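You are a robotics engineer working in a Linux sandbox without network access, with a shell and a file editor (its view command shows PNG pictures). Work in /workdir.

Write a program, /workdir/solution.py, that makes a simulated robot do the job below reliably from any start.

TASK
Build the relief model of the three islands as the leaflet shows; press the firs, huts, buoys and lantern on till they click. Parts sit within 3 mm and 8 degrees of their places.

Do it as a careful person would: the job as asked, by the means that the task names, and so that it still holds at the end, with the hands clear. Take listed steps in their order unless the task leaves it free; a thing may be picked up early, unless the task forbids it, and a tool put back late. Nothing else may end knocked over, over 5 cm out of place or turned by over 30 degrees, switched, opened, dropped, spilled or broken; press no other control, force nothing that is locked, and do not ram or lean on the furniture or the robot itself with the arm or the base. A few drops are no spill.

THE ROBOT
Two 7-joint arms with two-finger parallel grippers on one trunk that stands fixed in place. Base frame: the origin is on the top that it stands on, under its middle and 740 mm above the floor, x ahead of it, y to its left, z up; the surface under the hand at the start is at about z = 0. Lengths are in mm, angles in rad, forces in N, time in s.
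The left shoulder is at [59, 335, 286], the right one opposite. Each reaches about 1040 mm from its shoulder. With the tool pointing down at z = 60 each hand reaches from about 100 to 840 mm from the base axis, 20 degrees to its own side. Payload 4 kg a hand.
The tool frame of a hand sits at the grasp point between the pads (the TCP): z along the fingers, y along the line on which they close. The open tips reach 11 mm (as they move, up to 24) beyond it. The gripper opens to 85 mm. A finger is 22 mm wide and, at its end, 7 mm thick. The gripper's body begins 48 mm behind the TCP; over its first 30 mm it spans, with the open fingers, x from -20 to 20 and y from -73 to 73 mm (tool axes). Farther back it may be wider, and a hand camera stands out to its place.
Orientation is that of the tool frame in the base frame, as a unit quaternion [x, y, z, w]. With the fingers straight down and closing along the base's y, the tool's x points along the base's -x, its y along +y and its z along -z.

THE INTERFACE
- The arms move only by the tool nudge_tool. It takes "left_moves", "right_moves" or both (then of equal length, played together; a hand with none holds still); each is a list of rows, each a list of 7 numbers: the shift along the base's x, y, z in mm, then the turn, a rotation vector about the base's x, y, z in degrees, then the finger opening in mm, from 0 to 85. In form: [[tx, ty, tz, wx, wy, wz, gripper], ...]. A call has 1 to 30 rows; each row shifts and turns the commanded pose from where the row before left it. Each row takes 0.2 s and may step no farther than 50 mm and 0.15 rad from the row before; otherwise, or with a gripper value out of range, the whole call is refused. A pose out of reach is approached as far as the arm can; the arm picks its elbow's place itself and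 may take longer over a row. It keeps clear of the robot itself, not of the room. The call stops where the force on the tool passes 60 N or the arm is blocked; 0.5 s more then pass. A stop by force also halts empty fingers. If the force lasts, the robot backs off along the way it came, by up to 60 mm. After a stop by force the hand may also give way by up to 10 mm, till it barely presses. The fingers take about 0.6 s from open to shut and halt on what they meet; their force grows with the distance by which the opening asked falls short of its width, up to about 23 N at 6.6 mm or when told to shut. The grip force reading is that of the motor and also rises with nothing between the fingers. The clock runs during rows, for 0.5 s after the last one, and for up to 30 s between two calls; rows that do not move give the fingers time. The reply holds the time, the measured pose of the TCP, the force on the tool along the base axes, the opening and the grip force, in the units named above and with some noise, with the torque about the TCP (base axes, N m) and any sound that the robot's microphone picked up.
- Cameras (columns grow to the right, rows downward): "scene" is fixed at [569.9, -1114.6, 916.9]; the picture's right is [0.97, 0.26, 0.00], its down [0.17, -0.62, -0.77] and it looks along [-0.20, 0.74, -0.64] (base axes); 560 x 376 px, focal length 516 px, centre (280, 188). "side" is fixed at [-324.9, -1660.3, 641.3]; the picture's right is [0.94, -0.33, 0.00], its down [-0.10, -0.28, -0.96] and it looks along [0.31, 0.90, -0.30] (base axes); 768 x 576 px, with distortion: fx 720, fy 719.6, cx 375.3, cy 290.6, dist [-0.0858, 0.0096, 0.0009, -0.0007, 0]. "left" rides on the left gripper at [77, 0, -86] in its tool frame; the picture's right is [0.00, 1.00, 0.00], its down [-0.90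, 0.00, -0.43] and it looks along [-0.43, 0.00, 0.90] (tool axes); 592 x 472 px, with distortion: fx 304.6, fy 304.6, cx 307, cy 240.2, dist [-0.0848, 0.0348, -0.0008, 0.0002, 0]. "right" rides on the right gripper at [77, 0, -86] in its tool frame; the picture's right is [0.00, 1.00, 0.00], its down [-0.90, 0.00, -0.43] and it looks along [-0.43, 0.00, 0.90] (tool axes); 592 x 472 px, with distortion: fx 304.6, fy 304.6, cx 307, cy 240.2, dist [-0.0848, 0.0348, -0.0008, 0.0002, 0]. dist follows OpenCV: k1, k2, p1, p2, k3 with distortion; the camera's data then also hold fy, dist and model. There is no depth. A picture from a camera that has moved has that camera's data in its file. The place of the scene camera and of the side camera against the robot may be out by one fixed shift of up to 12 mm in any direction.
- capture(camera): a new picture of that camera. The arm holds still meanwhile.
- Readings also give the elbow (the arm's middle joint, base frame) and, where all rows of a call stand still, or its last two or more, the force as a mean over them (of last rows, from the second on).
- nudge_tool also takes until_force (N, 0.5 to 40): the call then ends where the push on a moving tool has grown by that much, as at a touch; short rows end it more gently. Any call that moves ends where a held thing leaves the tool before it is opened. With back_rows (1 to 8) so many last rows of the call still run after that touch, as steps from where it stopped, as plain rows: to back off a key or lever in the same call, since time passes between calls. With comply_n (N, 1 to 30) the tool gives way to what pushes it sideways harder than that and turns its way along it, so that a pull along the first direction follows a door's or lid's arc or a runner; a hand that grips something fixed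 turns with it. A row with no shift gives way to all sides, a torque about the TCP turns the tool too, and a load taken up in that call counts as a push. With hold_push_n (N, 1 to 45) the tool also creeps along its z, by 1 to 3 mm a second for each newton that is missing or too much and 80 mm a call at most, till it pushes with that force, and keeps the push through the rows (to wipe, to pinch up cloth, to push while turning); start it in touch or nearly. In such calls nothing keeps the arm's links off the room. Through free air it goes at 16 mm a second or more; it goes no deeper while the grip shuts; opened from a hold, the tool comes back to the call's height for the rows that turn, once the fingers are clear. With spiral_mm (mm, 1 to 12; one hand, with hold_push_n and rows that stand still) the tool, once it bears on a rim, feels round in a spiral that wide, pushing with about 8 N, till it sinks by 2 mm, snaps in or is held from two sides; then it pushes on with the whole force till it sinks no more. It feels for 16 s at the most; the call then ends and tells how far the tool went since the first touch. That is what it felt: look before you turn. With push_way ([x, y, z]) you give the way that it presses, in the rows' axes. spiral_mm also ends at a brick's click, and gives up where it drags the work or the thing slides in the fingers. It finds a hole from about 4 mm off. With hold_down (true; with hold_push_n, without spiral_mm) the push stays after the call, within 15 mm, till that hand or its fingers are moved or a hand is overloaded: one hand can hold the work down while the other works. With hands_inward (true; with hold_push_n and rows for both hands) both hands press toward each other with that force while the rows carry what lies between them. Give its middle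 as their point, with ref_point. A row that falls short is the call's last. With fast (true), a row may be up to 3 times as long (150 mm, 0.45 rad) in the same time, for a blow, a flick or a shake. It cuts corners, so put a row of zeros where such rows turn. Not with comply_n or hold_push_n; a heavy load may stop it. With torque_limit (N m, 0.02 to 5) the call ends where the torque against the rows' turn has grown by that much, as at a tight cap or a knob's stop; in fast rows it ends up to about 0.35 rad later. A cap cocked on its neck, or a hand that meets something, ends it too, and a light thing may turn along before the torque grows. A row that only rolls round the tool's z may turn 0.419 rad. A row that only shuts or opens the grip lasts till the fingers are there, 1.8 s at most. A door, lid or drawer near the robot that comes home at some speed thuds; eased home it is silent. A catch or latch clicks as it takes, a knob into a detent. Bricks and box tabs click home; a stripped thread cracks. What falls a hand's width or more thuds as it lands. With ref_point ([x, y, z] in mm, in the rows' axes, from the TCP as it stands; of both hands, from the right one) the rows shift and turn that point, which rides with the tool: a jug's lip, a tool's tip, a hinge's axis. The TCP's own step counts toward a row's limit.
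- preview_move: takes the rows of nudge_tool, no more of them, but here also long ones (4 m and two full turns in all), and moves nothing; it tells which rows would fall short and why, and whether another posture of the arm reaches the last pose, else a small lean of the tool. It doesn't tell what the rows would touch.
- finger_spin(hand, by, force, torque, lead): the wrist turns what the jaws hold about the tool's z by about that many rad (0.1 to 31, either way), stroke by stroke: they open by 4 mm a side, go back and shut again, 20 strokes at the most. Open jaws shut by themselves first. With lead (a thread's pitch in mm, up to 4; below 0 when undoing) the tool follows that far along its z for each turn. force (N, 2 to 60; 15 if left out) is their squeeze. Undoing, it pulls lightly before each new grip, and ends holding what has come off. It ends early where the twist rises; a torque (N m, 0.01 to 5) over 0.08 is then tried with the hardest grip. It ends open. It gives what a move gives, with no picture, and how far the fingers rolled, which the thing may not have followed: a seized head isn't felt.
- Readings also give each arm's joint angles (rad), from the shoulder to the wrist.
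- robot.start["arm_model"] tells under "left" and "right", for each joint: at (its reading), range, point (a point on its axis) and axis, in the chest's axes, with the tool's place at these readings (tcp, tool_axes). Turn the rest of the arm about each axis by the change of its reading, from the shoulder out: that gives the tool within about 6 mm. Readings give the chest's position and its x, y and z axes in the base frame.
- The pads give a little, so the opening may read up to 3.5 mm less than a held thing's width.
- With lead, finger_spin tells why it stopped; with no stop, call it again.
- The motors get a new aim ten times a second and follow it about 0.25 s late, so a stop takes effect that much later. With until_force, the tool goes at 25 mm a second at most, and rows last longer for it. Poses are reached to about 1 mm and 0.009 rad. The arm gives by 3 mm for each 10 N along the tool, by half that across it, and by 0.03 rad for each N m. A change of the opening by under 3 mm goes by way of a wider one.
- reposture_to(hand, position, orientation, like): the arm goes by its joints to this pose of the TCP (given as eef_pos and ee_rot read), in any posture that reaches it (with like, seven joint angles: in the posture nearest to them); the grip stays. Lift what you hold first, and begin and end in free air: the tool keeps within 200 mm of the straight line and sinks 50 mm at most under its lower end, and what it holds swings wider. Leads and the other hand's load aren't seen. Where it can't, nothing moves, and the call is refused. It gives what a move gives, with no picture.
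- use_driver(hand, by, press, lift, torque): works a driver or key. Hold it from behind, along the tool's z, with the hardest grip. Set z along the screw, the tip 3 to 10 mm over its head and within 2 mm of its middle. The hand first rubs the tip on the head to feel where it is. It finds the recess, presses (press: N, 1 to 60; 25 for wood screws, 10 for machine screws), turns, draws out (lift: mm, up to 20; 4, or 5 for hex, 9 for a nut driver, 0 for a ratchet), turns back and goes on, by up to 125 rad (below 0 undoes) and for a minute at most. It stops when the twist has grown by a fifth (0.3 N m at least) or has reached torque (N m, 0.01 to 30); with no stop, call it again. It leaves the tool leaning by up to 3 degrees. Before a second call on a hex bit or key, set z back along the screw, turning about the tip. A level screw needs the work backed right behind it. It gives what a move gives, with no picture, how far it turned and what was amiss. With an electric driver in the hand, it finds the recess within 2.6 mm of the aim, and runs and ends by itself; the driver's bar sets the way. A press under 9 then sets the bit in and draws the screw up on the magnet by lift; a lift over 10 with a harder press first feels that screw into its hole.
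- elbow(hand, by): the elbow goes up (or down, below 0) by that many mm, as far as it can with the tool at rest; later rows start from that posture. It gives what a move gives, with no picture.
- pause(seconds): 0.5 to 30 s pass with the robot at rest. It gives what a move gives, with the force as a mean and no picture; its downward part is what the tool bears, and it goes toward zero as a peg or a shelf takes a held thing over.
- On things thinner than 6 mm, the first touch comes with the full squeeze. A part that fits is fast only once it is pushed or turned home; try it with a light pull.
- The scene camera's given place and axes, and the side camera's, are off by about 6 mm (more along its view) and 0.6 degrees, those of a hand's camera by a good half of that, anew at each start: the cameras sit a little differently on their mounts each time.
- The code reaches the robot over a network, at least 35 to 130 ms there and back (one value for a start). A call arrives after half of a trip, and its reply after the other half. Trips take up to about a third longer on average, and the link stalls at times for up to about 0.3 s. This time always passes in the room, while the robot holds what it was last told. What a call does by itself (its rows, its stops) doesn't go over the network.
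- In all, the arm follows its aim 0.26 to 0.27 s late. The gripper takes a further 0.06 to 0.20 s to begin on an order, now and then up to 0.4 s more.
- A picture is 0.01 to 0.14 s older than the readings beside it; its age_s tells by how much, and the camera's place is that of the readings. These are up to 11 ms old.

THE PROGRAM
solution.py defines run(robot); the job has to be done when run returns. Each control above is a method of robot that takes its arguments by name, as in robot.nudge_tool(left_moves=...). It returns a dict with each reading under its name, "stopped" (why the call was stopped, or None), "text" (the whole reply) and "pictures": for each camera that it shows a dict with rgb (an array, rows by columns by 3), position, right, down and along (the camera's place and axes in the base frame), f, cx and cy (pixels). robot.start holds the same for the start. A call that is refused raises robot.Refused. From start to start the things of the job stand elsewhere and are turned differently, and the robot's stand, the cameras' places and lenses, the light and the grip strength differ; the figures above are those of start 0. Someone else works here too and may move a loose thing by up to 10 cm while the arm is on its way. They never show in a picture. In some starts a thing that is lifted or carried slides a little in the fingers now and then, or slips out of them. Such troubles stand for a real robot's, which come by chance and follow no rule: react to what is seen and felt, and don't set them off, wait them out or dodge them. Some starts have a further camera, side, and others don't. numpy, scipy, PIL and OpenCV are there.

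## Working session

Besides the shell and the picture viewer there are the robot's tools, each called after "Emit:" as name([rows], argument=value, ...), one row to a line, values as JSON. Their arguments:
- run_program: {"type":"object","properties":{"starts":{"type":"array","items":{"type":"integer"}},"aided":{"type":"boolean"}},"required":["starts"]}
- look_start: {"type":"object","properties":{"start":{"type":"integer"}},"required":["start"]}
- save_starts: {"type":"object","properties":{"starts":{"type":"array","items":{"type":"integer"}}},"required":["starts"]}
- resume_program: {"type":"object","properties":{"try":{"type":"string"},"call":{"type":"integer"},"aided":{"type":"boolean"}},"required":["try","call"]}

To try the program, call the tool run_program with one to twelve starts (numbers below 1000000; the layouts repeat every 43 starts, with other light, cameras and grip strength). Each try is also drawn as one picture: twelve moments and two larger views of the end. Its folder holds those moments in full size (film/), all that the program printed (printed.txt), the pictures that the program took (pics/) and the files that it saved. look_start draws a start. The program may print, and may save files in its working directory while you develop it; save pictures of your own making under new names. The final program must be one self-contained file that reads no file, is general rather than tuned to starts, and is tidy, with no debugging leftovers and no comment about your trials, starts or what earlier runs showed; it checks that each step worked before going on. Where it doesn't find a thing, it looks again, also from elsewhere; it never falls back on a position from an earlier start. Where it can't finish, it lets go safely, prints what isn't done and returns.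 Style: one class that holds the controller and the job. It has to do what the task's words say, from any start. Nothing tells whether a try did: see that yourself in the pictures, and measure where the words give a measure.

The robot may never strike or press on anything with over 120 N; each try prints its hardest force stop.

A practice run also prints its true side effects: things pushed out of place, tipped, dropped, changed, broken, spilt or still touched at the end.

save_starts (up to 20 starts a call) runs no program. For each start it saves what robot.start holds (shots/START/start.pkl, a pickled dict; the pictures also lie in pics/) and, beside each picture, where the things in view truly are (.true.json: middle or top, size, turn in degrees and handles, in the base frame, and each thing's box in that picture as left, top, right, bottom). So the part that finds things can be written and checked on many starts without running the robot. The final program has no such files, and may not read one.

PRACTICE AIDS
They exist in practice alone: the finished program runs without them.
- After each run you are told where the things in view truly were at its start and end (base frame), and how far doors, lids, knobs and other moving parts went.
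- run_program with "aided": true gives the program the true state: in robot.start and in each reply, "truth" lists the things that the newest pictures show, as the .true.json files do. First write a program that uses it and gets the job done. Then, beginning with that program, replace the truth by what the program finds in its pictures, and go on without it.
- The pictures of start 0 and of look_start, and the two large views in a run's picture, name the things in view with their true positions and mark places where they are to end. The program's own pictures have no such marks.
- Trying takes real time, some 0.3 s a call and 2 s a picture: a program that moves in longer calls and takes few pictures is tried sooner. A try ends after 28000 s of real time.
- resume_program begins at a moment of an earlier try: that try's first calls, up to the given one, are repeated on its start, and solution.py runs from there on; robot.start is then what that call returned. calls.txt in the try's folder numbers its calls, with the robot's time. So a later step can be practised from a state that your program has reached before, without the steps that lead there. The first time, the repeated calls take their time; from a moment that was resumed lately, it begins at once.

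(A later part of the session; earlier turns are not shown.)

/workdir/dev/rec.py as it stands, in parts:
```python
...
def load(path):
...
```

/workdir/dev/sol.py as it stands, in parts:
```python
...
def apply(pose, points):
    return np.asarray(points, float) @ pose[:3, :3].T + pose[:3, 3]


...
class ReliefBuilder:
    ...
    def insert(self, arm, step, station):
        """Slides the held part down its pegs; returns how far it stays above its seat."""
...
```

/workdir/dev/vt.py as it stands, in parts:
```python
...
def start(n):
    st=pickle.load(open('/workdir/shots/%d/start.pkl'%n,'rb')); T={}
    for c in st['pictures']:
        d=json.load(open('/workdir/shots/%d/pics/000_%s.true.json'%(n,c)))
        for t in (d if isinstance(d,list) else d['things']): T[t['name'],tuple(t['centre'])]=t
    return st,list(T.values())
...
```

```bash
cd /workdir && sed -n 1,75p runs/014_start2/trace.txt | cut -c1-170; echo; sed -n 1,40p runs/014_start4/trace.txt | cut -c1-170
```

```text
    STEP long sand 81.50 23
    confirm 0.97 1.00 [ 0.5 -0.1 -0. ]
    plan right True 1.30 [17.   1.4 22.3] 0.00 0.00 [ 281.3 -656.8    5.5] 0.95
    pick [-0.6 -0.2 -0. ] -0.99
    grip 0.64 [-0.5 -0.4  0. ] 0.83 [-0.5 -0.5 -1. ] 0.33 0.00
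    board 0.85 0.34 [-0.6 -0.1] -0.04
    low -0.70 [0.3 0.8] [1.3 0.4 0.6] 
    board 0.92 0.55 [0.4 0.2] 0.01
    seen 0.94 1.00 [-0.3  0.3 -1. ]
    STEP oval sand 131.70 39
    confirm 0.92 1.00 [-0.2 -0.7 -0. ]
    plan right True 1.39 [-6.8  0.5 22.8] 0.00 0.00 [487.5 -47.1   5.5] 0.95
    pick [0.1 0.5 0.1] -0.76
    grip 0.81 [-0.5 -0.3  0. ] 0.84 [-0.5 -0.3  0.3] 0.53 0.00
    board 0.91 0.21 [ 0.1 -0.4] -0.01
    low 0.10 [-0.1  0.2] [-0.9  1.6  0.4] 
    board 0.89 0.34 [-0.1  0. ] -0.02
    seen 0.94 1.00 [-0.2  0.4 -1.2]
    STEP round sand 162.20 53
    confirm 0.98 1.00 [-0.5  0.2 -0. ]
    plan left True 3.98 [-7.   0.1 24.1] 15.00 15.00 [345.7  51.2   5.5] 0.95
    pick [ 0.2 -0.3  0.6] -0.34
    grip 0.87 [0.3 0.  0.1] 0.88 [0.3 0.1 0.1] 0.56 0.00
    board 0.96 0.22 [-0.5  0.1] -0.06
    low 73.40 [-0.1 -0.6] [ 0.1 -0.6  0.2] 
    spiral [-9.9  2.5 69.1] 
    low 68.80 [-10.    2.4] [ 0.   0.3 -0.5] 
    spiral [-9.7 10.  55.1] 
    low 54.50 [-10.  10.] [ 0.  -0.7  0. ] 
    spiral [-4.2 17.4 46.7] 
    low 45.90 [-4.1 17.3] [-0.5 -1.2  0.3] 
    spiral [ 7.9 20.1 35.4] 
    board 0.78 0.38 [ 6.2 19. ] 0.99
    seen 0.93 1.00 [ 0.  -0.2 -1.3]
    STEP long meadow 325.80 89
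    confirm 0.91 1.00 [-0.5  0.6 -0. ]
    plan left True 4.20 [11.7  1.2 24. ] 0.00 0.00 [ 490.4 -217.     5.5] 0.95
    pick [ 0.5  1.  -0.3] 0.10
    grip 0.74 [-0.2  0.  -0. ] 0.79 [ 0.2  0.1 -0.8] 0.30 0.00
    board 0.83 0.23 [ 0.4 -0.8] -0.06
    low -0.20 [-0.1  0.3] [ 0.3  0.9 -0.3] 
    board 0.91 0.34 [ 0.1 -0. ] 0.03
    seen 0.83 1.00 [-0.5 -0.3  0.4]
    STEP oval meadow 360.40 103
    confirm 0.87 1.00 [ 0.5  0.1 -0. ]
    plan right True 3.25 [-3.2  0.8 26.8] 15.00 15.00 [ 231.7 -408.7    5.5] 0.95
    pick [ 0.1  0.7 -0.5] -0.84
    grip 0.85 [-0.1 -0.1  0. ] 0.89 [-0.6 -0.2  0.9] 0.74 0.00
    board 0.75 0.32 [0.3 0.5] -0.29
    low 0.00 [-0.6 -0.4] [ 0.1 -1.   0.5] 
    board 0.81 0.41 [-0.5 -0. ] -0.03
    seen 0.84 1.00 [-0.3  0.1 -0.6]
    STEP round meadow 413.00 123
    confirm 0.84 1.00 [-1.1  1.8 -0. ]
    plan right True 5.31 [-15.5   0.5  23.7] 0.00 0.00 [ 260.4 -523.6    5.5] 0.95
    pick [-0.3 -0.4  0.5] -0.01
    grip 0.83 [-0.2 -0.1  0. ] 0.83 [-0.2  0.  -0.1] 0.94 0.00
    board 0.91 0.32 [0.5 0.4] -0.02
    low -0.20 [-0.  -0.3] [ 0.5 -0.1  0.4] 
    board 0.88 0.35 [-0.  -0.2] 0.00
    seen 0.83 1.00 [-0.4  0.3 -2.1]
    STEP round rock 455.80 138
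    confirm 0.79 1.00 [ 0.1  2.  -0. ]
    plan right True 1.60 [ 3.5 -0.3 24.9] 0.00 0.00 [ 463.4 -495.5    5.5] 0.95
    pick [0.2 0.7 0.7] -0.39
    grip 0.81 [-0.2 -0.1 -0. ] 0.80 [-0.1 -0.1 -0.2] 0.07 0.00
    board 0.90 0.32 [ 0.1 -0.2] -0.06
    low -0.20 [ 0.3 -0.5] [ 1.4 -0.6  1.1] 
    board 0.92 0.38 [-0.2  0.2] 0.01
    seen 0.73 1.00 [-0.2 -0.2 -0.9]
    STEP long forest 499.80 153
    confirm 0.87 1.00 [ 0.2  0.  -0. ]
    plan right True 1.61 [ 0.8  0.6 24.8] 0.00 0.00 [531.1  79.7   5.5] 0.95
    pick [ 0.  -0.3 -0.4] -0.92
    grip 0.28 [ 1.1  0.4 -0. ] 0.81 [ 4.8 -0.8  0.4] 1.16 -0.40

    STEP long sand 86.70 26
    confirm 0.96 1.00 [-0.2  0.   0. ]
    plan left True 1.77 [ 4.9  1.2 22.5] 0.00 0.00 [ 239.6 -375.9    5.5] 0.95
    pick [0.  0.5 0.6] 0.05
    grip 0.20 [ 0.8 -0.6 -0. ] 0.70 [ 6.  -0.5  0.8] 3.19 -1.40
Setback: the long sand sits badly in the fingers. 166.1 49
    put down 5.19 [360.3 288.5   0. ] 0.00 0.16
    confirm 0.31 1.00 [ 1.6 -0.9 -0. ]
    plan left True 0.77 [17.   1.4 22.3] 0.00 0.00 [381.3 275.6   5.5] 0.84
    pick [-0.5  0.1 -1.4] -0.29
    grip 0.27 [-1.6  0.7  0. ] 0.79 [-5.2  0.9  0.1] 0.80 0.00
Setback: the long sand sits badly in the fingers. 209.1 63
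    put down 5.74 [360.3 288.5   1. ] 0.00 0.16
    confirm 0.95 1.00 [-4.9  2.8 -0. ]
    plan left True 0.77 [17.   1.4 22.3] 0.00 0.00 [370.1 282.8   5.5] 0.95
    pick [ 0.1 -0.6  0.4] -1.19
    grip 0.79 [-0.   0.4 -0. ] 0.81 [ 0.   0.4 -0.3] 0.09 0.00
    board 0.85 0.33 [-0.2 -1. ] 0.00
    low 50.89 [ 0. -0.] [-0.2  0.5 -0.5] 
    spiral [-9.1  5.2 -1.1] 
    low -1.21 [-9.1  5.2] [-0.3 -0.2  0.7] 
    board 0.84 0.59 [-9.5  5.2] -0.88
    seen 0.92 1.00 [ 0.   0.8 -0.8]
    STEP oval sand 286.60 84
    confirm 0.86 1.00 [ 0.4 -1.4 -0. ]
    plan left True 0.79 [-0.7  0.8 22.8] 0.00 0.00 [480.5  36.9   5.5] 0.95
    pick [0.1 0.3 0.3] -0.51
    grip 0.86 [-0.   0.4 -0. ] 0.86 [-0.1  0.3  0.1] 0.27 0.00
    board 0.88 0.23 [0.6 0.5] -0.09
    low -0.20 [-0.1 -0.1] [0.1 1.4 0.8] 
    board 0.87 0.36 [ 0.3 -0.3] -0.01
    seen 0.92 1.00 [ 0.   0.5 -1.4]
    STEP round sand 317.40 98
    confirm 0.98 1.00 [-0.5 -0.9 -0. ]
    plan left True 3.14 [-7.   0.1 24.1] 15.00 15.00 [509.2 234.    5.5] 0.95
    pick [0.2 0.5 0.6] -0.34
    grip 0.79 [-0.4  0.2 -0.1] 0.82 [-0.2  0.3 -0.5] 0.64 0.00
    board 0.97 0.24 [-1.4  0.3] 0.04
    low -0.09 [-0.3  0. ] [ 0.5 -0.4  0.1] 
    board 0.96 0.29 [-0.3 -0. ] 0.02
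```

```bash
cd /workdir && cat runs/014_start7/trace.txt | cut -c1-150 | grep -v "^    board" | head -150
```

```text
    STEP long sand 64.40 23
    confirm 0.95 1.00 [-1.9  0.9 -0. ]
    plan right True 0.91 [17.   1.4 22.3] 0.00 0.00 [ 246.  -785.4    5.5] 0.95
    pick [-0.3  0.4 -0. ] -0.59
    grip 0.74 [-0.4  0.1 -0. ] 0.86 [-0.3  0.  -0.5] 0.33 0.00
    low -0.40 [-0.2  0.1] [-0.1  0.1  0.9] 
    seen 0.92 1.00 [-0.   0.2 -1. ]
    STEP oval sand 109.50 37
    confirm 0.86 1.00 [-1.3 -1.6 -0. ]
    plan right True 4.26 [-4.   0.5 24.9] 15.00 15.00 [ 461.7 -376.1    5.5] 0.95
    pick [ 0.4  0.  -0.2] -0.36
    grip 0.76 [ 5.  -0.2 -1.3] 0.82 [ 4.8 -0.3 -0.6] 0.45 -1.50
    low 0.57 [-0.   0.4] [-0.2 -0.5  0.5] 
    seen 0.81 1.00 [-0.   0.5 -0.7]
    STEP round sand 138.90 51
    confirm 0.89 1.00 [ 0.1 -0.5 -0. ]
    plan right True 3.79 [-7.   0.1 24.1] 15.00 15.00 [ 232.3 -136.2    5.5] 0.95
    pick [-0.7  0.8  0.1] -0.44
    grip 0.24 [ 2.6  0.2 -0.7] 0.78 [ 5.9  0.4 -0.9] 7.15 -0.20
    SLID
    low 74.18 [ 0.5 -0.2] [ 1.  -0.6 -0.6] 
    spiral [-3.2  2.3 35.8] ght hand): it sank and bears again, or is held fro
    low 35.68 [-3.3  2.3] [-0.2  0.1  1.5] 
    spiral [-3.1  9.5 31.8] 
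    low 31.88 [-2.7 10.6] [ 0.1 -0.4  1.4] 
    spiral [-3.2 14.6 29.3] 
    low 28.98 [-2.6 15.3] [ 0.2 -0.7  0. ] 
    spiral [-4.1 14.9 23.1] ght hand): it sank and bears again, or is held fro
    seen 0.28 1.00 [ 0.4  0.2 -2. ]
Setback: the round sand is not on its pegs. 252.4 75
    examine [ 286.5 -585.6   18. ] 0.82 1.00 [ 288.7 -597.9   55.4] 49.98
    confirm 0.85 0.95 [-0.3 -0.1 -0. ]
    plan right False 5.47 [13.2 -1.  16. ] 22.00 48.06 [ 288.4 -597.9   55.4] 1.00
    pick [-0.2 -0.2 -0.1] -1.18
    put down 2.63 [ 390.  -257.7    8.5] 10.00 37.84
    confirm 0.92 1.00 [ 0.4 -0.4 -0. ]
    plan right True 5.86 [-7.   0.1 24.1] 15.00 15.00 [ 390.4 -259.6    5.5] 0.95
    pick [-0.4 -0.1  0.1] -0.24
    grip 0.57 [-2.8 -0.4 -0.7] 0.87 [-3.2 -0.2 -0.9] 4.03 -0.40
    SLID
    low 0.47 [ 0.2 -0.4] [ 0.7 -0.1  1.6] 
    seen 0.95 1.00 [ 0.1 -0.3 -1.5]
    STEP long meadow 438.30 112
    confirm 0.83 1.00 [-0.8 -0.7 -0. ]
    plan right True 1.13 [17.8  1.3 23.9] 0.00 0.00 [ 519.4 -869.8    5.5] 0.95
    pick [-0.1  0.1 -0.1] 0.09
    grip 0.76 [ 0.  -0.6 -0. ] 0.82 [ 0.6 -0.5 -0.8] 0.60 0.00
    low 0.31 [-0.2  0.6] [ 0.1 -0.9  0.7] 
    seen 0.83 1.00 [-0.8 -0.1  0.5]
    STEP oval meadow 479.90 126
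    confirm 0.86 1.00 [-1.1 -1.2 -0. ]
    plan right True 0.81 [ 0.1  0.6 24.7] 0.00 0.00 [ 476.1 -658.4    5.5] 0.95
    pick [-0.2  0.2 -1. ] -0.64
    grip 0.84 [-1.8 -0.1 -0. ] 0.88 [-2.  -0.1  0.2] 0.53 0.00
    low 0.30 [0.2 0.5] [ 0.9 -0.3  0.7] 
    seen 0.86 1.00 [-0.2  0.  -0. ]
    STEP round meadow 508.90 140
    confirm 0.87 1.00 [-0.3  0.8 -0. ]
    plan right True 5.38 [-15.5   0.5  23.7] 0.00 0.00 [ 105.  -728.1    5.5] 0.95
    pick [0.2 0.4 0.1] -0.21
    grip 0.84 [-2.4 -0.1 -0. ] 0.85 [-2.9 -0.1  0.5] 0.31 -0.50
    low 62.61 [-0.2 -0.6] [-2.  -2.2  0.1] 
    spiral [-3.7  6.3 52.6] ght hand): it sank and bears again, or is held fro
    low 50.21 [-6.6  7.4] [-3.7 -0.3  2.9] 
Setback: the round meadow left the fingers. 564.3 155
    examine [ 335.3 -628.4   18. ] 0.77 1.00 [ 327.9 -624.5   41.5] 4.52
    confirm 0.72 1.00 [-0.1 -0.2  0. ]
    plan right False 10.82 [ 1.   0.2 24.8] 0.00 4.52 [ 327.8 -624.7   41.5] 1.00
    pick [-0.2  0.1 -0. ] -0.19
    put down 1.02 [ 148.6 -692.9    0. ] 0.00 4.57
    confirm 0.36 1.00 [1.  1.5 0. ]
Setback: the round meadow is not where it was seen. 668.2 180
    examine [ 156.  -695.8   18. ] 0.70 1.00 [ 155.  -695.5   34.7] 0.60
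    confirm 0.76 1.00 [-0.2 -0.4 -0. ]
    plan right False 2.01 [ 2.4  0.1 22.4] 0.00 0.60 [ 154.8 -695.9   34.7] 1.00
Setback: the fingers met something beside the round meadow. 760.0 195
    examine [ 155.7 -695.7   18. ] 0.73 1.00 [ 155.  -695.6   34.5] 0.29
    confirm 0.80 1.00 [-0.3 -0.3  0. ]
    confirm 0.73 1.00 [0.1 0.4 0. ]
    confirm 0.76 1.00 [-0.3 -0.1  0. ]
    plan right False 2.35 [-2.5 -0.  24.5] 15.00 14.74 [ 154.6 -695.6   34.5] 1.00
    pick [-0.5  0.   0.6] -0.31
    put down 0.55 [ 1.486e+02 -6.929e+02  3.000e-01] 0.00 14.71
    confirm 0.48 1.00 [ 1.4 -0.6  0. ]
Setback: the round meadow is not where it was seen. 940.6 222
    examine [ 152.2 -695.    18. ] 0.74 1.00 [ 151.6 -694.7   34.7] 0.59
    confirm 0.73 1.00 [-0.3 -0.2  0. ]
    plan right False 6.04 [ 2.6  0.1 22.4] 0.00 0.59 [ 151.3 -695.    34.7] 1.00
Setback: the fingers met something beside the round meadow. 1033.0 237
    examine [ 151.9 -695.    18. ] 0.74 1.00 [ 151.5 -695.    34.6] 0.47
    confirm 0.72 1.00 [-0.1 -0.1  0. ]
    plan right False 10.02 [ 2.6  0.1 22.3] 0.00 0.47 [ 151.4 -695.1   34.6] 1.00
Setback: the fingers met something beside the round meadow. 1118.3 252
    examine [ 151.9 -695.1   18. ] 0.75 1.00 [ 151.4 -695.    34.4] 0.37
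    confirm 0.74 1.00 [-0.2  0.1  0. ]
    plan right False 14.00 [ 2.5  0.1 22.3] 0.00 0.37 [ 151.3 -694.9   34.4] 1.00
Setback: the fingers met something beside the round meadow. 1200.1 267
    examine [ 152.  -694.9   18. ] 0.74 1.00 [ 151.4 -695.    34.5] 0.38
    confirm 0.72 1.00 [-0.1 -0.1  0. ]
    plan right False 18.01 [ 2.5  0.1 22.3] 0.00 0.38 [ 151.3 -695.1   34.5] 1.00
Setback: the fingers met something beside the round meadow. 1280.4 282
    examine [ 152. -695.   18.] 0.75 1.00 [ 151.4 -694.9   34.6] 0.30
    confirm 0.74 1.00 [-0.1 -0.2  0. ]
    plan right False 21.99 [ 2.5  0.1 22.2] 0.00 0.30 [ 151.4 -695.1   34.6] 1.00
Setback: the fingers met something beside the round meadow. 1360.5 297
    examine [ 152.2 -694.9   18. ] 0.76 1.00 [ 151.4 -694.9   34.4] 0.69
    confirm 0.72 1.00 [ 0.1 -0.   0. ]
    plan right False 26.08 [ 2.5  0.1 22.4] 0.00 0.69 [ 151.5 -694.9   34.4] 1.00
Setback: the fingers met something beside the round meadow. 1440.6 312
    examine [ 152.3 -694.7   18. ] 0.73 1.00 [ 151.5 -694.8   34.4] 0.56
    confirm 0.74 1.00 [-0.1 -0.4  0. ]
    plan right False 30.03 [ 2.6  0.1 22.3] 0.00 0.56 [ 151.5 -695.2   34.4] 1.00
Setback: the fingers met something beside the round meadow. 1540.0 327
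    examine [ 152.  -694.7   18. ] 0.74 1.00 [ 151.5 -695.    34.5] 0.50
    confirm 0.73 1.00 [-0.3  0.   0. ]
    plan right False 34.02 [ 2.6  0.1 22.3] 0.00 0.50 [ 151.2 -695.    34.5] 1.00
Setback: the fingers met something beside the round meadow. 1632.2 342
    STEP round rock 1632.20 342
    STEP long forest 1632.20 342
    confirm 0.05 1.00 [-0.2  4.6  0. ]
Setback: the long forest is not where it was seen. 1636.1 345
    examine [ 129.5 -539.9   18. ] 0.72 1.00 [ 128.  -535.8    6. ] 3.88
    confirm 0.78 1.00 [ 0.   0.4 -0. ]
    plan right True 3.62 [-2.6  0.7 26.9] 15.00 15.00 [ 128.  -535.4    5.5] 1.00
Setback: the fingers met something beside the long forest. 1681.5 360
    confirm 0.82 1.00 [-0.2 -0.2 -0. ]
    plan right True 5.09 [-2.6  0.7 26.9] 15.00 15.00 [ 127.7 -535.9    5.5] 0.95
Setback: the fingers met something beside the long forest. 1707.7 370
    confirm 0.79 1.00 [-0.  0. -0.]
    plan right True 9.09 [-2.6  0.7 26.9] 15.00 15.00 [ 127.7 -535.7    5.5] 0.95
Setback: the fingers met something beside the long forest. 1724.3 380
    confirm 0.76 1.00 [ 0.2  0.1 -0. ]
    plan right True 11.62 [-2.6  0.7 26.9] 15.00 15.00 [ 128.  -535.5    5.5] 0.95
Setback: the fingers met something beside the long forest. 1748.0 390
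    confirm 0.74 1.00 [ 0.3  0.1 -0. ]
    plan right True 15.62 [-2.6  0.7 26.9] 15.00 15.00 [ 128.1 -535.6    5.5] 0.95
Setback: the fingers met something beside the long forest. 1765.5 400
    confirm 0.81 1.00 [-0.2 -0.3 -0. ]
    plan right True 17.09 [-2.6  0.7 26.9] 15.00 15.00 [ 127.7 -535.8    5.5] 0.95
Setback: the fingers met something beside the long forest. 1792.4 410
    confirm 0.80 1.00 [ 0.  -0.3 -0. ]
    plan right True 21.09 [-2.6  0.7 26.9] 15.00 15.00 [ 127.8 -535.8    5.5] 0.95
Setback: the fingers met something beside the long forest. 1809.0 420
    confirm 0.76 1.00 [ 0.4 -0.1 -0. ]
    plan right True 23.62 [-2.6  0.7 26.9] 15.00 15.00 [ 128.1 -535.5    5.5] 0.95
Setback: the fingers met something beside the long forest. 1833.4 430
    confirm 0.77 1.00 [ 0.6 -0.3 -0. ]
    plan right True 27.62 [-2.6  0.7 26.9] 15.00 15.00 [ 128.  -535.6    5.5] 0.95
Setback: the fingers met something beside the long forest. 1851.1 440
    confirm 0.81 1.00 [ 0.1 -0.2 -0. ]
```

```bash
cd /workdir && for s in 3 6; do echo "=== $s"; grep -E -B2 "Setback|SLID|spiral|press" runs/014_start$s/trace.txt | cut -c1-130 | grep -v "^--" | head -70; done
```

```text
=== 3
    pick [-0.9 -0.9  0.4] -0.69
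    grip 0.32 [ 1.9 -0.2  0. ] 0.82 [ 5.3 -0.4  1.3] 2.08 -0.40
Setback: the long sand sits badly in the fingers. 108.6 35
    plan right True 1.39 [17.   1.4 22.3] 0.00 0.00 [ 410.4 -620.2    5.5] 0.95
    pick [-0.3 -0.6  0.3] -0.59
Setback: the long sand left the fingers. 158.9 48
    pick [ 0.3 -0.  -0.3] -0.69
    grip 0.20 [ 2.1 -0.4 -0. ] 0.80 [ 7.  -0.4  2.8] 2.19 -0.50
    SLID
    pick [ 1.  -0.4  0.6] -0.09
    grip 0.49 [ 1.8  0.2 -0. ] 0.87 [-1.2  0.2  3.7] 9.73 0.00
    SLID
    board 0.94 0.32 [-0.  -0.3] -0.00
Setback: the round rock cannot be put on with this grip. 429.8 148
    board 0.88 0.29 [0.7 0.7] 0.02
    low 29.12 [-0.5  0.1] [ 0.2 -1.6 -0.3] 
    spiral [-10.6  -1.8  -1.5] 
    plan left True 7.79 [-22.7  -2.1  27.5] 30.00 30.00 [ 99.1 -11.8   5.5] 0.95
    pick [ 0.3 -0.2  1.2] -1.56
Setback: the long forest left the fingers. 583.9 190
    board 0.89 0.19 [-1.7  0.5] 0.51
    low 51.11 [ 0.7 -0.1] [ 0.  -0.7  0.2] 
    spiral [-4.6 -8.2 -1.4] 
    plan right True 2.40 [ 0.   0.  26.3] 0.00 0.00 [ 560.7 -508.1   18.7] 0.95
    pick [0.  0.3 0.3] -0.10
Setback: the fir left the fingers. 1099.8 342
    board 0.81 0.37 [ 2.8 -0.2] 0.03
    examine [260.  294.7  18. ] 0.02 1.00 [265.6 290.   12.1] 24.71
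Setback: the fir was not found. 1424.3 445
    examine [ 542.8 -441.2   18. ] 0.48 1.00 [ 538.7 -443.9   22.3] 20.79
    confirm 0.22 1.00 [-1.8  0.3  0. ]
Setback: the fir is not where it was seen. 1500.6 460
    board 0.91 0.41 [ 3.3 -0.3] 0.06
    examine [262.8 300.6  18. ] 0.02 1.00 [268.5 295.   13.4] 11.27
Setback: the fir was not found. 1750.5 552
    board 0.78 0.30 [-1.2 -0. ] -0.55
    low 12.40 [0.6 0.2] [-0.7 -0.6  1.7] 
    spiral [ 7.6 -4.4  2.6] ft hand): it sank and bears again, or is held from
    low 2.60 [ 7.7 -4.7] [0.4 0.  0.6] 
    spiral [12.8 -5.9 -2.1] 
    board 0.81 0.40 [-5.   2.7] 1.40
    seen 0.02 1.00 [ 0.   0.  -1.1]
Setback: the hut is not on its pegs. 1825.2 573
    pick [ 0.1  0.3 -0.1] -0.40
    grip 0.67 [ 0.1  0.2 -0. ] 0.78 [-1.2  0.2  3.9] 6.39 0.00
    SLID
    board 0.76 0.25 [ 0.4 -0.5] 0.12
    low 4.81 [-0.1  0. ] [-0.1 -0.1 -0.1] 
    spiral [-3.7  2.6 -3.5] ft hand): it sank and bears again, or is held from
    examine [226.3 375.6  18. ] 0.33 1.00 [244.8 406.2   5.3] 11.89
    examine [272.5 409.2  18. ] 0.33 1.00 [245.8 407.2   9.4] 19.53
Setback: the hut was not found. 2535.7 806
    examine [253.1 372.7  18. ] 0.27 1.00 [244.2 373.3   7.3] 12.34
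    examine [285.9 408.5  18. ] 0.28 1.00 [272.3 405.3   6.9] 19.76
Setback: the hut was not found. 2784.4 887
    pick [-0.2  1.3 -0.3] -0.90
    grip 0.61 [-0.2  0.3 -0.1] 0.69 [-3.   0.2  5.1] 3.49 0.00
    SLID
    board 0.88 0.24 [-1.   0.2] 0.52
Setback: the red buoy left the fingers. 2897.8 920
=== 6
    board 0.86 0.36 [-0.5  0.1] -0.04
    low 2.79 [-0.  -0.1] [ 0.2 -0.9 -0.1] 
    spiral [-6.4  6.9 -1.1] 
    board 0.81 0.23 [ 0.2 -0.3] -0.01
    low 20.11 [-0.1 -0.4] [-0.9  0.7  0.2] 
    spiral [-0.4  4.5 -1.5] ght hand): it sank and bears again, or is held fro
    board 0.89 0.30 [ 0.5 -0.4] -0.04
    low 63.40 [ 0.4 -0.1] [0.2 1.2 0. ] 
    spiral [-0.2  0.4 17.1] ght hand): it sank and bears again, or is held fro
    low 17.10 [-0.2  0.4] [-0.1 -0.3  1.1] 
    spiral [-7.4 -0.2  6.2] ght hand): it sank and bears again, or is held fro
    low 5.80 [-7.9  0.6] [-0.8  0.1  0.8] 
    spiral [-12.1   3.9  -1.9] 
    board 0.82 0.37 [15.6 -3.6] 5.41
    seen 0.02 1.00 [-0.1 -0.1 30.2]
Setback: the round rock is not on its pegs. 403.4 137
    board 0.87 0.27 [0.1 0. ] -0.11
    low 51.60 [ 0.9 -0.5] [ 0.8  0.1 -0.2] 
    spiral [ 3.4 -4.8 -1.9] 
    plan right True 1.47 [ 0.8  0.6 24.8] 0.00 0.00 [300.4 262.7   5.5] 0.95
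    pick [-0.5  1.2 -0.8] -38.52
Setback: the fingers did not close on the long forest. 591.4 180
    plan right True 0.73 [ 0.8  0.6 24.8] 0.00 0.00 [371.8 261.    5.5] 0.95
    pick [ 1.2 -1.2  0.4] -0.92
Setback: the long forest left the fingers. 630.2 193
    board 0.83 0.29 [-0.   0.2] -0.03
    low 2.09 [0.1 0.4] [-0.5  1.7 -0.7] 
    spiral [ 0.4 -6.4 -1.2] 
    board 0.52 0.34 [-0.1 -0.7] -0.88
    seen 0.67 1.00 [-1.  -0.7 -9.4]
Setback: the long hilltop is not on its pegs. 720.0 228
    pick [-0.1  0.  -0.2] -2.50
    grip 0.32 [-2.   0.3  2. ] 0.85 [-0.3  0.  -0.8] 1.90 0.00
Setback: the tower sits badly in the fingers. 938.9 288
    board 0.84 0.32 [-0.3  0.1] 0.05
    low 49.61 [-0.2 -1.2] [-0.9 -1.7 -0.2] 
    spiral [-0.4 -1.3  0.4] ght hand): it sank and bears again, or is held fro
    plan right True 3.48 [ 3.7  0.  28.3] 15.00 15.00 [ 389.4 -478.3   18.7] 0.95
    pick [1.3 0.2 0.5] -0.80
Setback: the fir left the fingers. 1163.7 369
    board 0.81 0.31 [-0.6 -0.1] 0.02
    examine [261.7 394.9  18. ] 0.02 1.00 [269.1 405.3  15.4] 5.40
Setback: the fir was not found. 1363.7 440
    board 0.80 0.32 [-0.5  0.1] 0.05
    examine [261.5 395.   18. ] 0.02 1.00 [267.9 407.9  17. ] 17.47
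Setback: the fir was not found. 1583.7 516
    pick [ 0.1 -0.7  0.3] -1.10
    grip 0.05 [-1.4  0.5 -0. ] 0.10 [ 1.4 -0.1  0.3] 23.99 -3.30
Setback: the red buoy sits badly in the fingers. 1767.2 590
    put down 1.03 [ 390. -320.    0.] 0.00 0.11
    confirm 0.08 1.00 [ 3.7  3.3 -0. ]
Setback: the red buoy is not where it was seen. 1798.6 599
    board 0.85 0.12 [ 0.1 -0.4] -0.02
    low 7.50 [ 0.4 -0.9] [-0.1 -0.4  0.4] 
    spiral [ 8.2  7.  -1.8] 
```

```bash
cd /workdir && cat dev/rec.py dev/rp.py; ls runs/014_start2 | head; sed -n 60,90p runs/014_start2/calls.txt | cut -c1-260
```

```text
import sys,pickle,os,time,copy,numpy as np
class Rec:
    """recording proxy"""
    def __init__(s,robot,replay=None,upto=0):
        s.r=robot; s.Refused=robot.Refused; s.f=open('log.pkl','wb'); s.replay=replay; s.upto=upto; s.n=0; s.trace=open('trace.txt','w',buffering=1)
        s.start=replay[0][2] if replay else robot.start
        s.put('start',{},s.start)
    def put(s,m,kw,rep):
        import cv2
        if isinstance(rep,dict):
            rep=dict(rep); rep['pictures']={k:dict(p,rgb=cv2.imencode('.png',p['rgb'],[cv2.IMWRITE_PNG_COMPRESSION,1])[1]) for k,p in (rep.get('pictures') or {}).items()}
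        pickle.dump((m,kw,rep),s.f); s.f.flush()
    def __getattr__(s,m):
        def call(**kw):
            s.n+=1
            if s.replay and s.n<=s.upto:
                m0,kw0,rep=s.replay[s.n]
                assert m0==m,(s.n,m0,m)
                s.put(m,kw0,rep)
                if isinstance(rep,str): raise s.Refused(rep)
                return rep
            try: rep=getattr(s.r,m)(**kw)
            except s.Refused as e:
                s.put(m,kw,str(e)); raise
            s.put(m,kw,rep); return rep
        return call
def load(path):
    import cv2
    out=[]
    with open(path if path.endswith('.pkl') else path+'/log.pkl','rb') as f:
        while True:
            try: m,kw,rep=pickle.load(f)
            except Exception: break
            if isinstance(rep,dict):
                for p in rep['pictures'].values(): p['rgb']=cv2.imdecode(p['rgb'],1)
            out.append((m,kw,rep))
    return out
class Refused(Exception): pass
class End(BaseException): pass
class Replay:
    Refused=Refused
    def __init__(s,log): s.log=log; s.start=log[0][2]; s.n=0; s.trace=sys.stdout
    def __getattr__(s,m):
        def call(**kw):
            s.n+=1
            if s.n>=len(s.log): raise End('end of log')
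            m0,kw0,rep=s.log[s.n]
            if m0!=m: raise End('diverged at %d: %s vs %s'%(s.n,m0,m))
            if isinstance(rep,str): raise Refused(rep)
            return rep
        return call
from vt import *
import sol,traceback
def replay(path,upto=None,quiet=False):
    L=load('/workdir/runs/'+path)
    if upto: L=L[:upto+1]
    r=Replay(L); b=sol.ReliefBuilder(r)
    if quiet: b.debug=lambda *a:None
    try: b.build()
    except End as e: print(e)
    return b,L
if __name__=='__main__':
    b,L=replay(sys.argv[1])
calls.txt
film
film.png
log.pkl
pics
printed.txt
solution.py
trace.txt
60 185.6 s reposture_to
61 185.8 s capture
62 191.4 s reposture_to
63 191.6 s capture
64 205.0 s reposture_to
65 205.1 s capture
66 209.2 s reposture_to
67 209.3 s capture
68 215.1 s nudge_tool
69 219.1 s reposture_to
70 219.2 s capture
71 222.1 s reposture_to
72 224.6 s nudge_tool
73 226.3 s nudge_tool
74 228.8 s nudge_tool
75 241.8 s nudge_tool
76 245.9 s nudge_tool
77 246.0 s capture
78 248.9 s reposture_to
79 251.2 s nudge_tool
80 268.4 s nudge_tool
81 269.5 s nudge_tool
82 286.8 s nudge_tool
83 288.1 s nudge_tool
84 302.9 s nudge_tool
85 304.3 s nudge_tool
86 319.3 s nudge_tool
87 321.2 s nudge_tool
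88 325.8 s nudge_tool
89 325.9 s capture
90 328.9 s nudge_tool
```

```bash
cd /workdir && cat > dev/calls.py <<'E'
import sys,pickle,numpy as np
def light(path):
    out=[]
    with open('/workdir/runs/'+path+'/log.pkl','rb') as f:
        while True:
            try: out.append(pickle.load(f))
            except Exception: break
    return out
def show(L,a,b,full=False):
    for n in range(a,min(b+1,len(L))):
        m,kw,rep=L[n]
        hand=kw.get('hand') or kw.get('camera') or ('left' if 'left_moves' in kw else 'right')
        if isinstance(rep,str): print(n,m,'REFUSED',rep[:200]); continue
        if m=='capture': print(n,'capture',hand); continue
        s=''
        if m=='nudge_tool':
            r=np.array(kw[hand+'_moves']); s='%dr sum %s g%.0f %s'%(len(r),np.round(r[:,:6].sum(0),0).astype(int).tolist(),r[-1,6],{k:v for k,v in kw.items() if 'moves' not in k and k!='push_way'} or '')
        heard=[l for l in rep['text'].splitlines() if 'heard' in l]
        print(n,rep['clock'],hand[0],m[:5],s,'->',rep[hand+'_eef_pos'],'F',rep[hand+'_ft_force'],'w',rep[hand+'_width'],(rep['stopped'] or '')[:(400 if full else 70)],*heard)
if __name__=='__main__':
    show(light(sys.argv[1]),int(sys.argv[2]),int(sys.argv[3]),len(sys.argv)>4)
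E
python3 dev/calls.py 014_start4 40 83; echo; python3 dev/calls.py 014_start2 71 89 f
```

```text
40 capture left
41 140.6 l nudge 2r sum [0, 0, 0, 0, 0, 0] g69  -> [348.9, -110.3, 178.1] F [0.3, 0.1, -0.3] w 69.0 
42 145.7 l repos  -> [240.3, -364.2, 97.3] F [-0.2, 0.5, -0.2] w 69.0 
43 capture left
44 147.8 l repos  -> [240.9, -363.7, 37.8] F [0.4, 0.0, -0.4] w 69.0 
45 150.3 l nudge 9r sum [0, 0, -15, 0, 0, 0] g69 {'until_force': 4} -> [240.7, -363.5, 22.9] F [0.0, 0.2, 0.5] w 69.0 
46 151.7 l nudge 2r sum [0, 0, 0, 0, 0, 0] g0  -> [240.7, -363.3, 23.1] F [0.0, 0.6, 0.3] w 53.2 
47 154.3 l nudge 9r sum [0, 0, 12, 0, 0, 0] g0 {'until_force': 10} -> [240.0, -362.6, 33.7] F [-0.8, 0.2, -1.1] w 53.2 
48 166.1 l nudge 28r sum [137, 295, 82, 0, 0, 10] g0  -> [378.9, -68.6, 117.1] F [0.0, 0.5, 1.3] w 51.8 
49 capture left
50 169.1 l nudge 9r sum [0, 0, 12, 0, 0, 0] g0 {'until_force': 10} -> [377.7, -67.8, 128.4] F [0.0, -0.5, -1.6] w 51.8 
51 180.6 l nudge 24r sum [-13, 356, -83, 0, 0, 50] g0  -> [363.9, 285.7, 45.3] F [-0.5, 0.5, -1.5] w 51.8 
52 183.3 l nudge 11r sum [0, 0, -25, 0, 0, 0] g0 {'until_force': 3} -> [365.4, 286.9, 23.8] F [-0.4, -0.3, 0.1] w 51.8 stopped in row 11 (left hand): the force on the tool changed by as muc
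53 184.2 l nudge 1r sum [0, 0, 1, 0, 0, 0] g0  -> [364.9, 287.2, 24.9] F [0.1, -0.3, -0.6] w 51.8 
54 185.6 l nudge 2r sum [0, 0, 0, 0, 0, 0] g69  -> [365.0, 287.2, 24.9] F [-0.2, 0.5, 0.3] w 69.0 
55 188.4 l nudge 11r sum [0, 0, 75, 0, 0, 0] g69  -> [364.6, 287.0, 102.1] F [0.4, 0.4, -0.4] w 69.0 
56 189.7 l repos  -> [375.5, 281.1, 97.3] F [0.3, 0.3, -0.1] w 69.0 
57 capture left
58 192.3 l repos  -> [381.8, 276.3, 37.2] F [0.5, -1.2, 0.9] w 69.0 
59 194.8 l nudge 9r sum [0, 0, -15, 0, 0, 0] g69 {'until_force': 4} -> [381.7, 276.8, 20.9] F [-0.6, 1.0, -0.5] w 69.0 
60 196.5 l nudge 2r sum [0, 0, 0, 0, 0, 0] g0  -> [381.6, 276.9, 20.9] F [-0.2, 0.3, 0.7] w 53.6 
61 198.9 l nudge 9r sum [0, 0, 12, 0, 0, 0] g0 {'until_force': 10} -> [381.4, 275.8, 34.3] F [-0.6, -0.7, -0.2] w 53.6 
62 209.1 l nudge 24r sum [-2, -358, 80, 0, 0, -46] g0  -> [379.3, -80.0, 114.1] F [1.1, 0.8, 0.1] w 53.6 
63 capture left
64 212.0 l nudge 9r sum [0, 0, 12, 0, 0, 0] g0 {'until_force': 10} -> [380.6, -82.0, 126.4] F [0.3, 0.1, 0.0] w 53.6 
65 223.5 l nudge 24r sum [-5, 362, -82, 1, 0, 50] g0  -> [374.3, 280.3, 44.5] F [0.4, 0.5, -0.5] w 53.6 
66 226.6 l nudge 11r sum [0, 0, -25, 0, 0, 0] g0 {'until_force': 3} -> [375.3, 281.4, 21.4] F [0.3, -0.2, 0.2] w 53.6 stopped in row 11 (left hand): the force on the tool changed by as muc
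67 227.4 l nudge 1r sum [0, 0, 1, 0, 0, 0] g0  -> [375.1, 281.4, 22.5] F [0.6, -0.1, -0.8] w 53.6 
68 228.6 l nudge 2r sum [0, 0, 0, 0, 0, 0] g70  -> [375.0, 281.4, 22.5] F [-0.4, -0.5, 0.3] w 70.0 
69 231.4 l nudge 11r sum [0, 0, 75, 0, 0, 0] g70  -> [375.5, 281.7, 98.3] F [0.4, -0.4, -0.6] w 70.0 
70 232.8 l repos  -> [376.0, 281.4, 97.5] F [0.7, 0.3, 0.7] w 70.0 
71 capture left
72 235.6 l repos  -> [370.6, 283.7, 37.0] F [-0.2, 0.2, 0.7] w 70.0 
73 238.0 l nudge 9r sum [0, 0, -15, 0, 0, 0] g70 {'until_force': 4} -> [371.2, 283.4, 22.8] F [-0.3, -1.2, 0.1] w 70.0 
74 240.0 l nudge 2r sum [0, 0, 0, 0, 0, 0] g0  -> [370.9, 283.3, 22.7] F [-0.6, -0.1, 0.4] w 52.7 
75 242.4 l nudge 9r sum [0, 0, 12, 0, 0, 0] g0 {'until_force': 10} -> [370.7, 284.1, 34.0] F [-0.2, -0.1, -0.1] w 52.7 
76 254.3 l nudge 24r sum [9, -366, 81, 0, 0, -51] g0  -> [379.9, -82.4, 113.4] F [0.3, -0.4, 0.2] w 52.7 
77 capture left
78 256.2 l repos  -> [380.6, -83.0, 97.3] F [0.5, -0.3, -0.5] w 52.7 
79 257.8 l nudge 20r sum [0, 0, -60, 0, 0, 0] g0 {'until_force': 5} -> [380.4, -82.7, 91.6] F [-0.2, 0.5, -0.5] w 52.7 stopped in row 5 (left hand): the force on the tool changed by as much
80 278.1 l nudge 4r sum [0, 0, 0, 0, 0, 0] g0 {'hold_push_n': 10, 'spiral_mm': 4} -> [371.3, -77.5, 39.6] F [4.9, -6.2, 8.5] w 52.7 
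81 280.6 l nudge 9r sum [0, 0, -4, 0, 0, 0] g0 {'until_force': 5} -> [371.3, -77.5, 39.5] F [-0.3, -0.2, 0.7] w 52.7 stopped in row 8 (left hand): the force on the tool changed by as much
82 281.8 l nudge 2r sum [0, 0, 0, 0, 0, 0] g69  -> [371.3, -77.5, 39.4] F [0.0, 0.1, 1.3] w 69.0 
83 286.6 l nudge 21r sum [0, 0, 114, 0, 0, 0] g69  -> [371.0, -77.4, 153.3] F [0.6, -0.1, -0.2] w 69.0 

71 222.1 l repos  -> [354.5, 50.8, 39.2] F [0.6, 0.4, 0.7] w 72.4 
72 224.6 l nudge 9r sum [0, 0, -15, 0, 0, 0] g72 {'until_force': 4} -> [354.6, 50.7, 24.7] F [0.4, -0.3, 0.0] w 72.4 
73 226.3 l nudge 2r sum [0, 0, 0, 0, 0, 0] g0  -> [354.5, 50.8, 24.7] F [0.7, -0.3, 0.9] w 55.5 
74 228.8 l nudge 9r sum [0, 0, 12, 0, 0, 0] g0 {'until_force': 10} -> [353.9, 51.2, 35.9] F [0.0, -0.1, -0.7] w 55.5 
75 241.8 l nudge 30r sum [-149, -206, 33, 7, -21, 101] g0  -> [204.4, -153.9, 69.0] F [1.1, -1.0, -0.9] w 55.5 
76 245.9 l nudge 17r sum [121, -133, 81, -14, -5, 50] g0  -> [326.2, -288.5, 149.5] F [-0.7, 0.4, 0.8] w 55.5 
77 capture left
78 248.9 l repos  -> [324.8, -287.5, 131.8] F [0.3, -0.2, -0.7] w 55.5 
79 251.2 l nudge 28r sum [0, 0, -93, 0, 0, 0] g0 {'until_force': 5} -> [324.8, -288.0, 116.1] F [0.1, -0.6, 0.2] w 55.5 stopped in row 8 (left hand): the force on the tool changed by as much as was asked; the commanded pose now lies on the row's line, as far along as the tool got
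80 268.4 l nudge 4r sum [0, 0, 0, 0, 0, 0] g0 {'hold_push_n': 10, 'spiral_mm': 4} -> [315.0, -284.9, 111.8] F [2.3, -4.5, 6.2] w 55.0 
81 269.5 l nudge 23r sum [0, 0, -73, 0, 0, 0] g0 {'until_force': 5} -> [314.9, -285.0, 111.5] F [0.0, 0.3, -0.5] w 55.0 stopped in row 3 (left hand): the force on the tool changed by as much as was asked; the commanded pose now lies on the row's line, as far along as the tool got
82 286.8 l nudge 4r sum [0, 0, 0, 0, 0, 0] g0 {'hold_push_n': 10, 'spiral_mm': 4} -> [315.2, -277.4, 97.8] F [-4.7, -6.4, 6.9] w 55.0 
83 288.1 l nudge 19r sum [0, 0, -59, 0, 0, 0] g0 {'until_force': 5} -> [314.9, -277.4, 97.2] F [0.0, -0.7, 0.0] w 55.0 stopped in row 4 (left hand): the force on the tool changed by as much as was asked; the commanded pose now lies on the row's line, as far along as the tool got
84 302.9 l nudge 4r sum [0, 0, 0, 0, 0, 0] g0 {'hold_push_n': 10, 'spiral_mm': 4} -> [320.7, -270.0, 89.4] F [-4.8, -1.0, 7.3] w 55.0 
85 304.3 l nudge 17r sum [0, 0, -51, 0, 0, 0] g0 {'until_force': 5} -> [320.8, -270.1, 88.6] F [-0.5, -1.2, 0.3] w 55.0 stopped in row 3 (left hand): the force on the tool changed by as much as was asked; the commanded pose now lies on the row's line, as far along as the tool got
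86 319.3 l nudge 4r sum [0, 0, 0, 0, 0, 0] g0 {'hold_push_n': 10, 'spiral_mm': 4} -> [332.8, -267.3, 78.1] F [-6.3, 2.6, 6.8] w 55.0 
87 321.2 l nudge 2r sum [0, 0, 0, 0, 0, 0] g72  -> [332.7, -267.3, 77.9] F [0.0, 0.8, -0.3] w 71.9 
88 325.8 l nudge 20r sum [0, 0, 111, 0, 0, 0] g72  -> [336.7, -267.7, 186.4] F [-0.1, -0.3, -0.3] w 71.9 
89 capture left
```

```bash
cd /workdir && python3 - <<'E'
import sys; sys.path.insert(0,'dev')
from calls import *
from scipy.spatial.transform import Rotation as R
L=light('014_start2')
for n in [72,73,74,76,78,79,80,81,82,83,84,85,86,87]:
    m,kw,rep=L[n]
    r=R.from_quat(rep['left_ee_rot'])
    r0=R.from_quat(L[73][2]['left_ee_rot'])
    up=(r*r0.inv()).apply([0,0,1])
    print(n,rep['left_ft_force'],rep['left_moment'],rep['left_ee_rot'],np.degrees(up[:2]).round(2), 'tool y',r.as_matrix()[:,1].round(3))
print(L[80][2]['text'])
print(L[79][2]['text'][:900])
E
```

```text
72 [0.4, -0.3, 0.0] [0.0, 0.03, -0.01] [0.023, 0.991, 0.005, -0.13] [0. 0.] tool y [0.047 0.999 0.004]
73 [0.7, -0.3, 0.9] [0.01, -0.02, 0.0] [0.023, 0.991, 0.005, -0.13] [0. 0.] tool y [0.047 0.999 0.004]
74 [0.0, -0.1, -0.7] [-0.03, 0.0, -0.01] [0.023, 0.991, 0.005, -0.13] [0. 0.] tool y [0.047 0.999 0.004]
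76 [-0.7, 0.4, 0.8] [0.0, 0.01, 0.01] [0.958, -0.255, 0.124, 0.037] [0.18 0.14] tool y [-0.498 -0.867  0.008]
78 [0.3, -0.2, -0.7] [-0.05, 0.0, -0.04] [0.959, -0.253, 0.125, 0.036] [0.06 0.09] tool y [-0.494 -0.869  0.006]
79 [0.1, -0.6, 0.2] [0.02, 0.01, 0.02] [0.959, -0.253, 0.125, 0.036] [0.06 0.09] tool y [-0.494 -0.869  0.006]
80 [2.3, -4.5, 6.2] [-0.59, -0.25, -0.15] [0.955, -0.261, 0.132, 0.042] [-0.61  0.86] tool y [-0.51  -0.86   0.011]
81 [0.0, 0.3, -0.5] [0.07, 0.13, -0.01] [0.956, -0.261, 0.13, 0.041] [-0.41  0.68] tool y [-0.509 -0.86   0.011]
82 [-4.7, -6.4, 6.9] [-0.1, 0.08, -0.15] [0.956, -0.256, 0.136, 0.049] [-0.81  1.81] tool y [-0.503 -0.864  0.024]
83 [0.0, -0.7, 0.0] [0.1, 0.12, 0.0] [0.956, -0.255, 0.137, 0.05] [-0.89  1.96] tool y [-0.501 -0.865  0.026]
84 [-4.8, -1.0, 7.3] [0.0, 0.05, -0.07] [0.955, -0.253, 0.143, 0.056] [-1.38  2.83] tool y [-0.499 -0.866  0.035]
85 [-0.5, -1.2, 0.3] [0.06, 0.07, 0.01] [0.955, -0.252, 0.143, 0.055] [-1.41  2.73] tool y [-0.498 -0.867  0.033]
86 [-6.3, 2.6, 6.8] [0.06, 0.02, -0.02] [0.947, -0.279, 0.145, 0.06] [-1.62  3.03] tool y [-0.546 -0.837  0.033]
87 [0.0, 0.8, -0.3] [-0.01, -0.03, 0.01] [0.947, -0.278, 0.147, 0.06] [-1.84  3.11] tool y [-0.545 -0.838  0.032]
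clock: 268.4
left_eef_pos: [315.0, -284.9, 111.8]
left_ee_rot: [0.955, -0.261, 0.132, 0.042]
left_ft_force: [2.3, -4.5, 6.2]
left_mean force: [-0.22, -0.12, 7.36]
left_moment: [-0.59, -0.25, -0.15]
left_width: 55.0
left_grip_force: 38.5
left_joint angles: [1.297, 0.866, 0.082, 1.197, 0.143, 0.867, -0.798]
left_elbow: [153.7, 24.2, 559.4]
right_eef_pos: [61.3, -681.9, 339.0]
right_ee_rot: [0.388, 0.922, -0.002, 0.001]
right_ft_force: [0.2, 0.0, 1.1]
right_mean force: [-0.02, -0.03, -0.05]
right_moment: [-0.01, -0.03, -0.02]
right_width: 67.5
right_grip_force: 0.0
right_joint angles: [-1.471, 0.096, 0.11, 1.655, -0.01, 1.388, -2.354]
right_elbow: [58.7, -370.9, 705.8]
left joints allow a turn about the tool's z of: [4.363, -2.967]
the left tool went since the first touch: [-9.8, 2.9, -3.8]
chest position: [0.2, -0.0, 285.9]
chest axes: [[1.0, 0.0, 0.0], [0.0, 1.0, 0.0], [0.0, 0.0, 1.0]]
clock: 251.2
left_eef_pos: [324.8, -288.0, 116.1]
left_ee_rot: [0.959, -0.253, 0.125, 0.036]
left_ft_force: [0.1, -0.6, 0.2]
left_moment: [0.02, 0.01, 0.02]
left_width: 55.5
left_grip_force: 39.1
left_joint angles: [1.279, 0.885, 0.08, 1.136, 0.131, 0.923, -0.787]
left_elbow: [158.7, 18.0, 555.4]
right_eef_pos: [61.3, -681.9, 338.9]
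right_ee_rot: [0.388, 0.922, -0.002, 0.001]
right_ft_force: [-0.1, -0.6, -0.4]
right_moment: [-0.03, 0.0, 0.0]
right_width: 67.5
right_grip_force: 0.0
right_joint angles: [-1.471, 0.096, 0.11, 1.655, -0.01, 1.388, -2.354]
right_elbow: [58.7, -370.9, 705.8]
left joints allow a turn about the tool's z of: [4.363, -2.793]
chest position: [0.2, -0.0, 285.9]
chest axes: [[1.0, 0.0, 0.0], [0.0, 1.0, 0.0], [0.0, 0.0, 1.0]]
stopped in row 8 (left hand): the force on the tool changed by as much as was asked; the commanded pose now lies on the row's line, as far along 
```

```bash
cd /workdir && cat > dev/xp.py <<'E'
import numpy as np
from scipy.spatial.transform import Rotation as R
class X:
    def __init__(s,robot,hand): s.r=robot; s.h=hand; s.rep=robot.start; s.r0=R.from_quat(robot.start[hand+'_ee_rot']); s.g=0
    def go(s,rows,tag='',**o):
        rows=[list(map(float,list(r)+[0]*(6-len(r))))+[s.g] for r in rows]
        try: rep=s.rep=s.r.nudge_tool(**{s.h+'_moves':rows},**o)
        except s.r.Refused as e: print(tag,'REFUSED',str(e)[:200]); return
        h=s.h
        rv=np.degrees((R.from_quat(rep[h+'_ee_rot'])*s.r0.inv()).as_rotvec()).round(1)
        print(tag,rep['clock'],rep[h+'_eef_pos'],rv,'F',rep.get(h+'_mean force',rep[h+'_ft_force']),'M',rep[h+'_moment'],'w',rep[h+'_width'],(rep['stopped'] or '')[:60],*[l for l in rep['text'].splitlines() if 'heard' in l])
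        return rep
    def pic(s): s.r.capture(camera=s.h)
E
cat > solution.py <<'E'
import sys; sys.path.insert(0,'/workdir/dev')
from xp import X
def run(robot):
    x=X(robot,'left'); Z=[0,0,0]
    x.go([Z]*4,'rest'); x.pic()
    for i in range(14):
        x.go([[0,0,-.75]]*2+[Z]*3,'dn')
        if i in (4,9,13): x.pic()
    x.go([[0,0,2]]*12+[Z]*3,'up')
E
```

```text
(no output)
```

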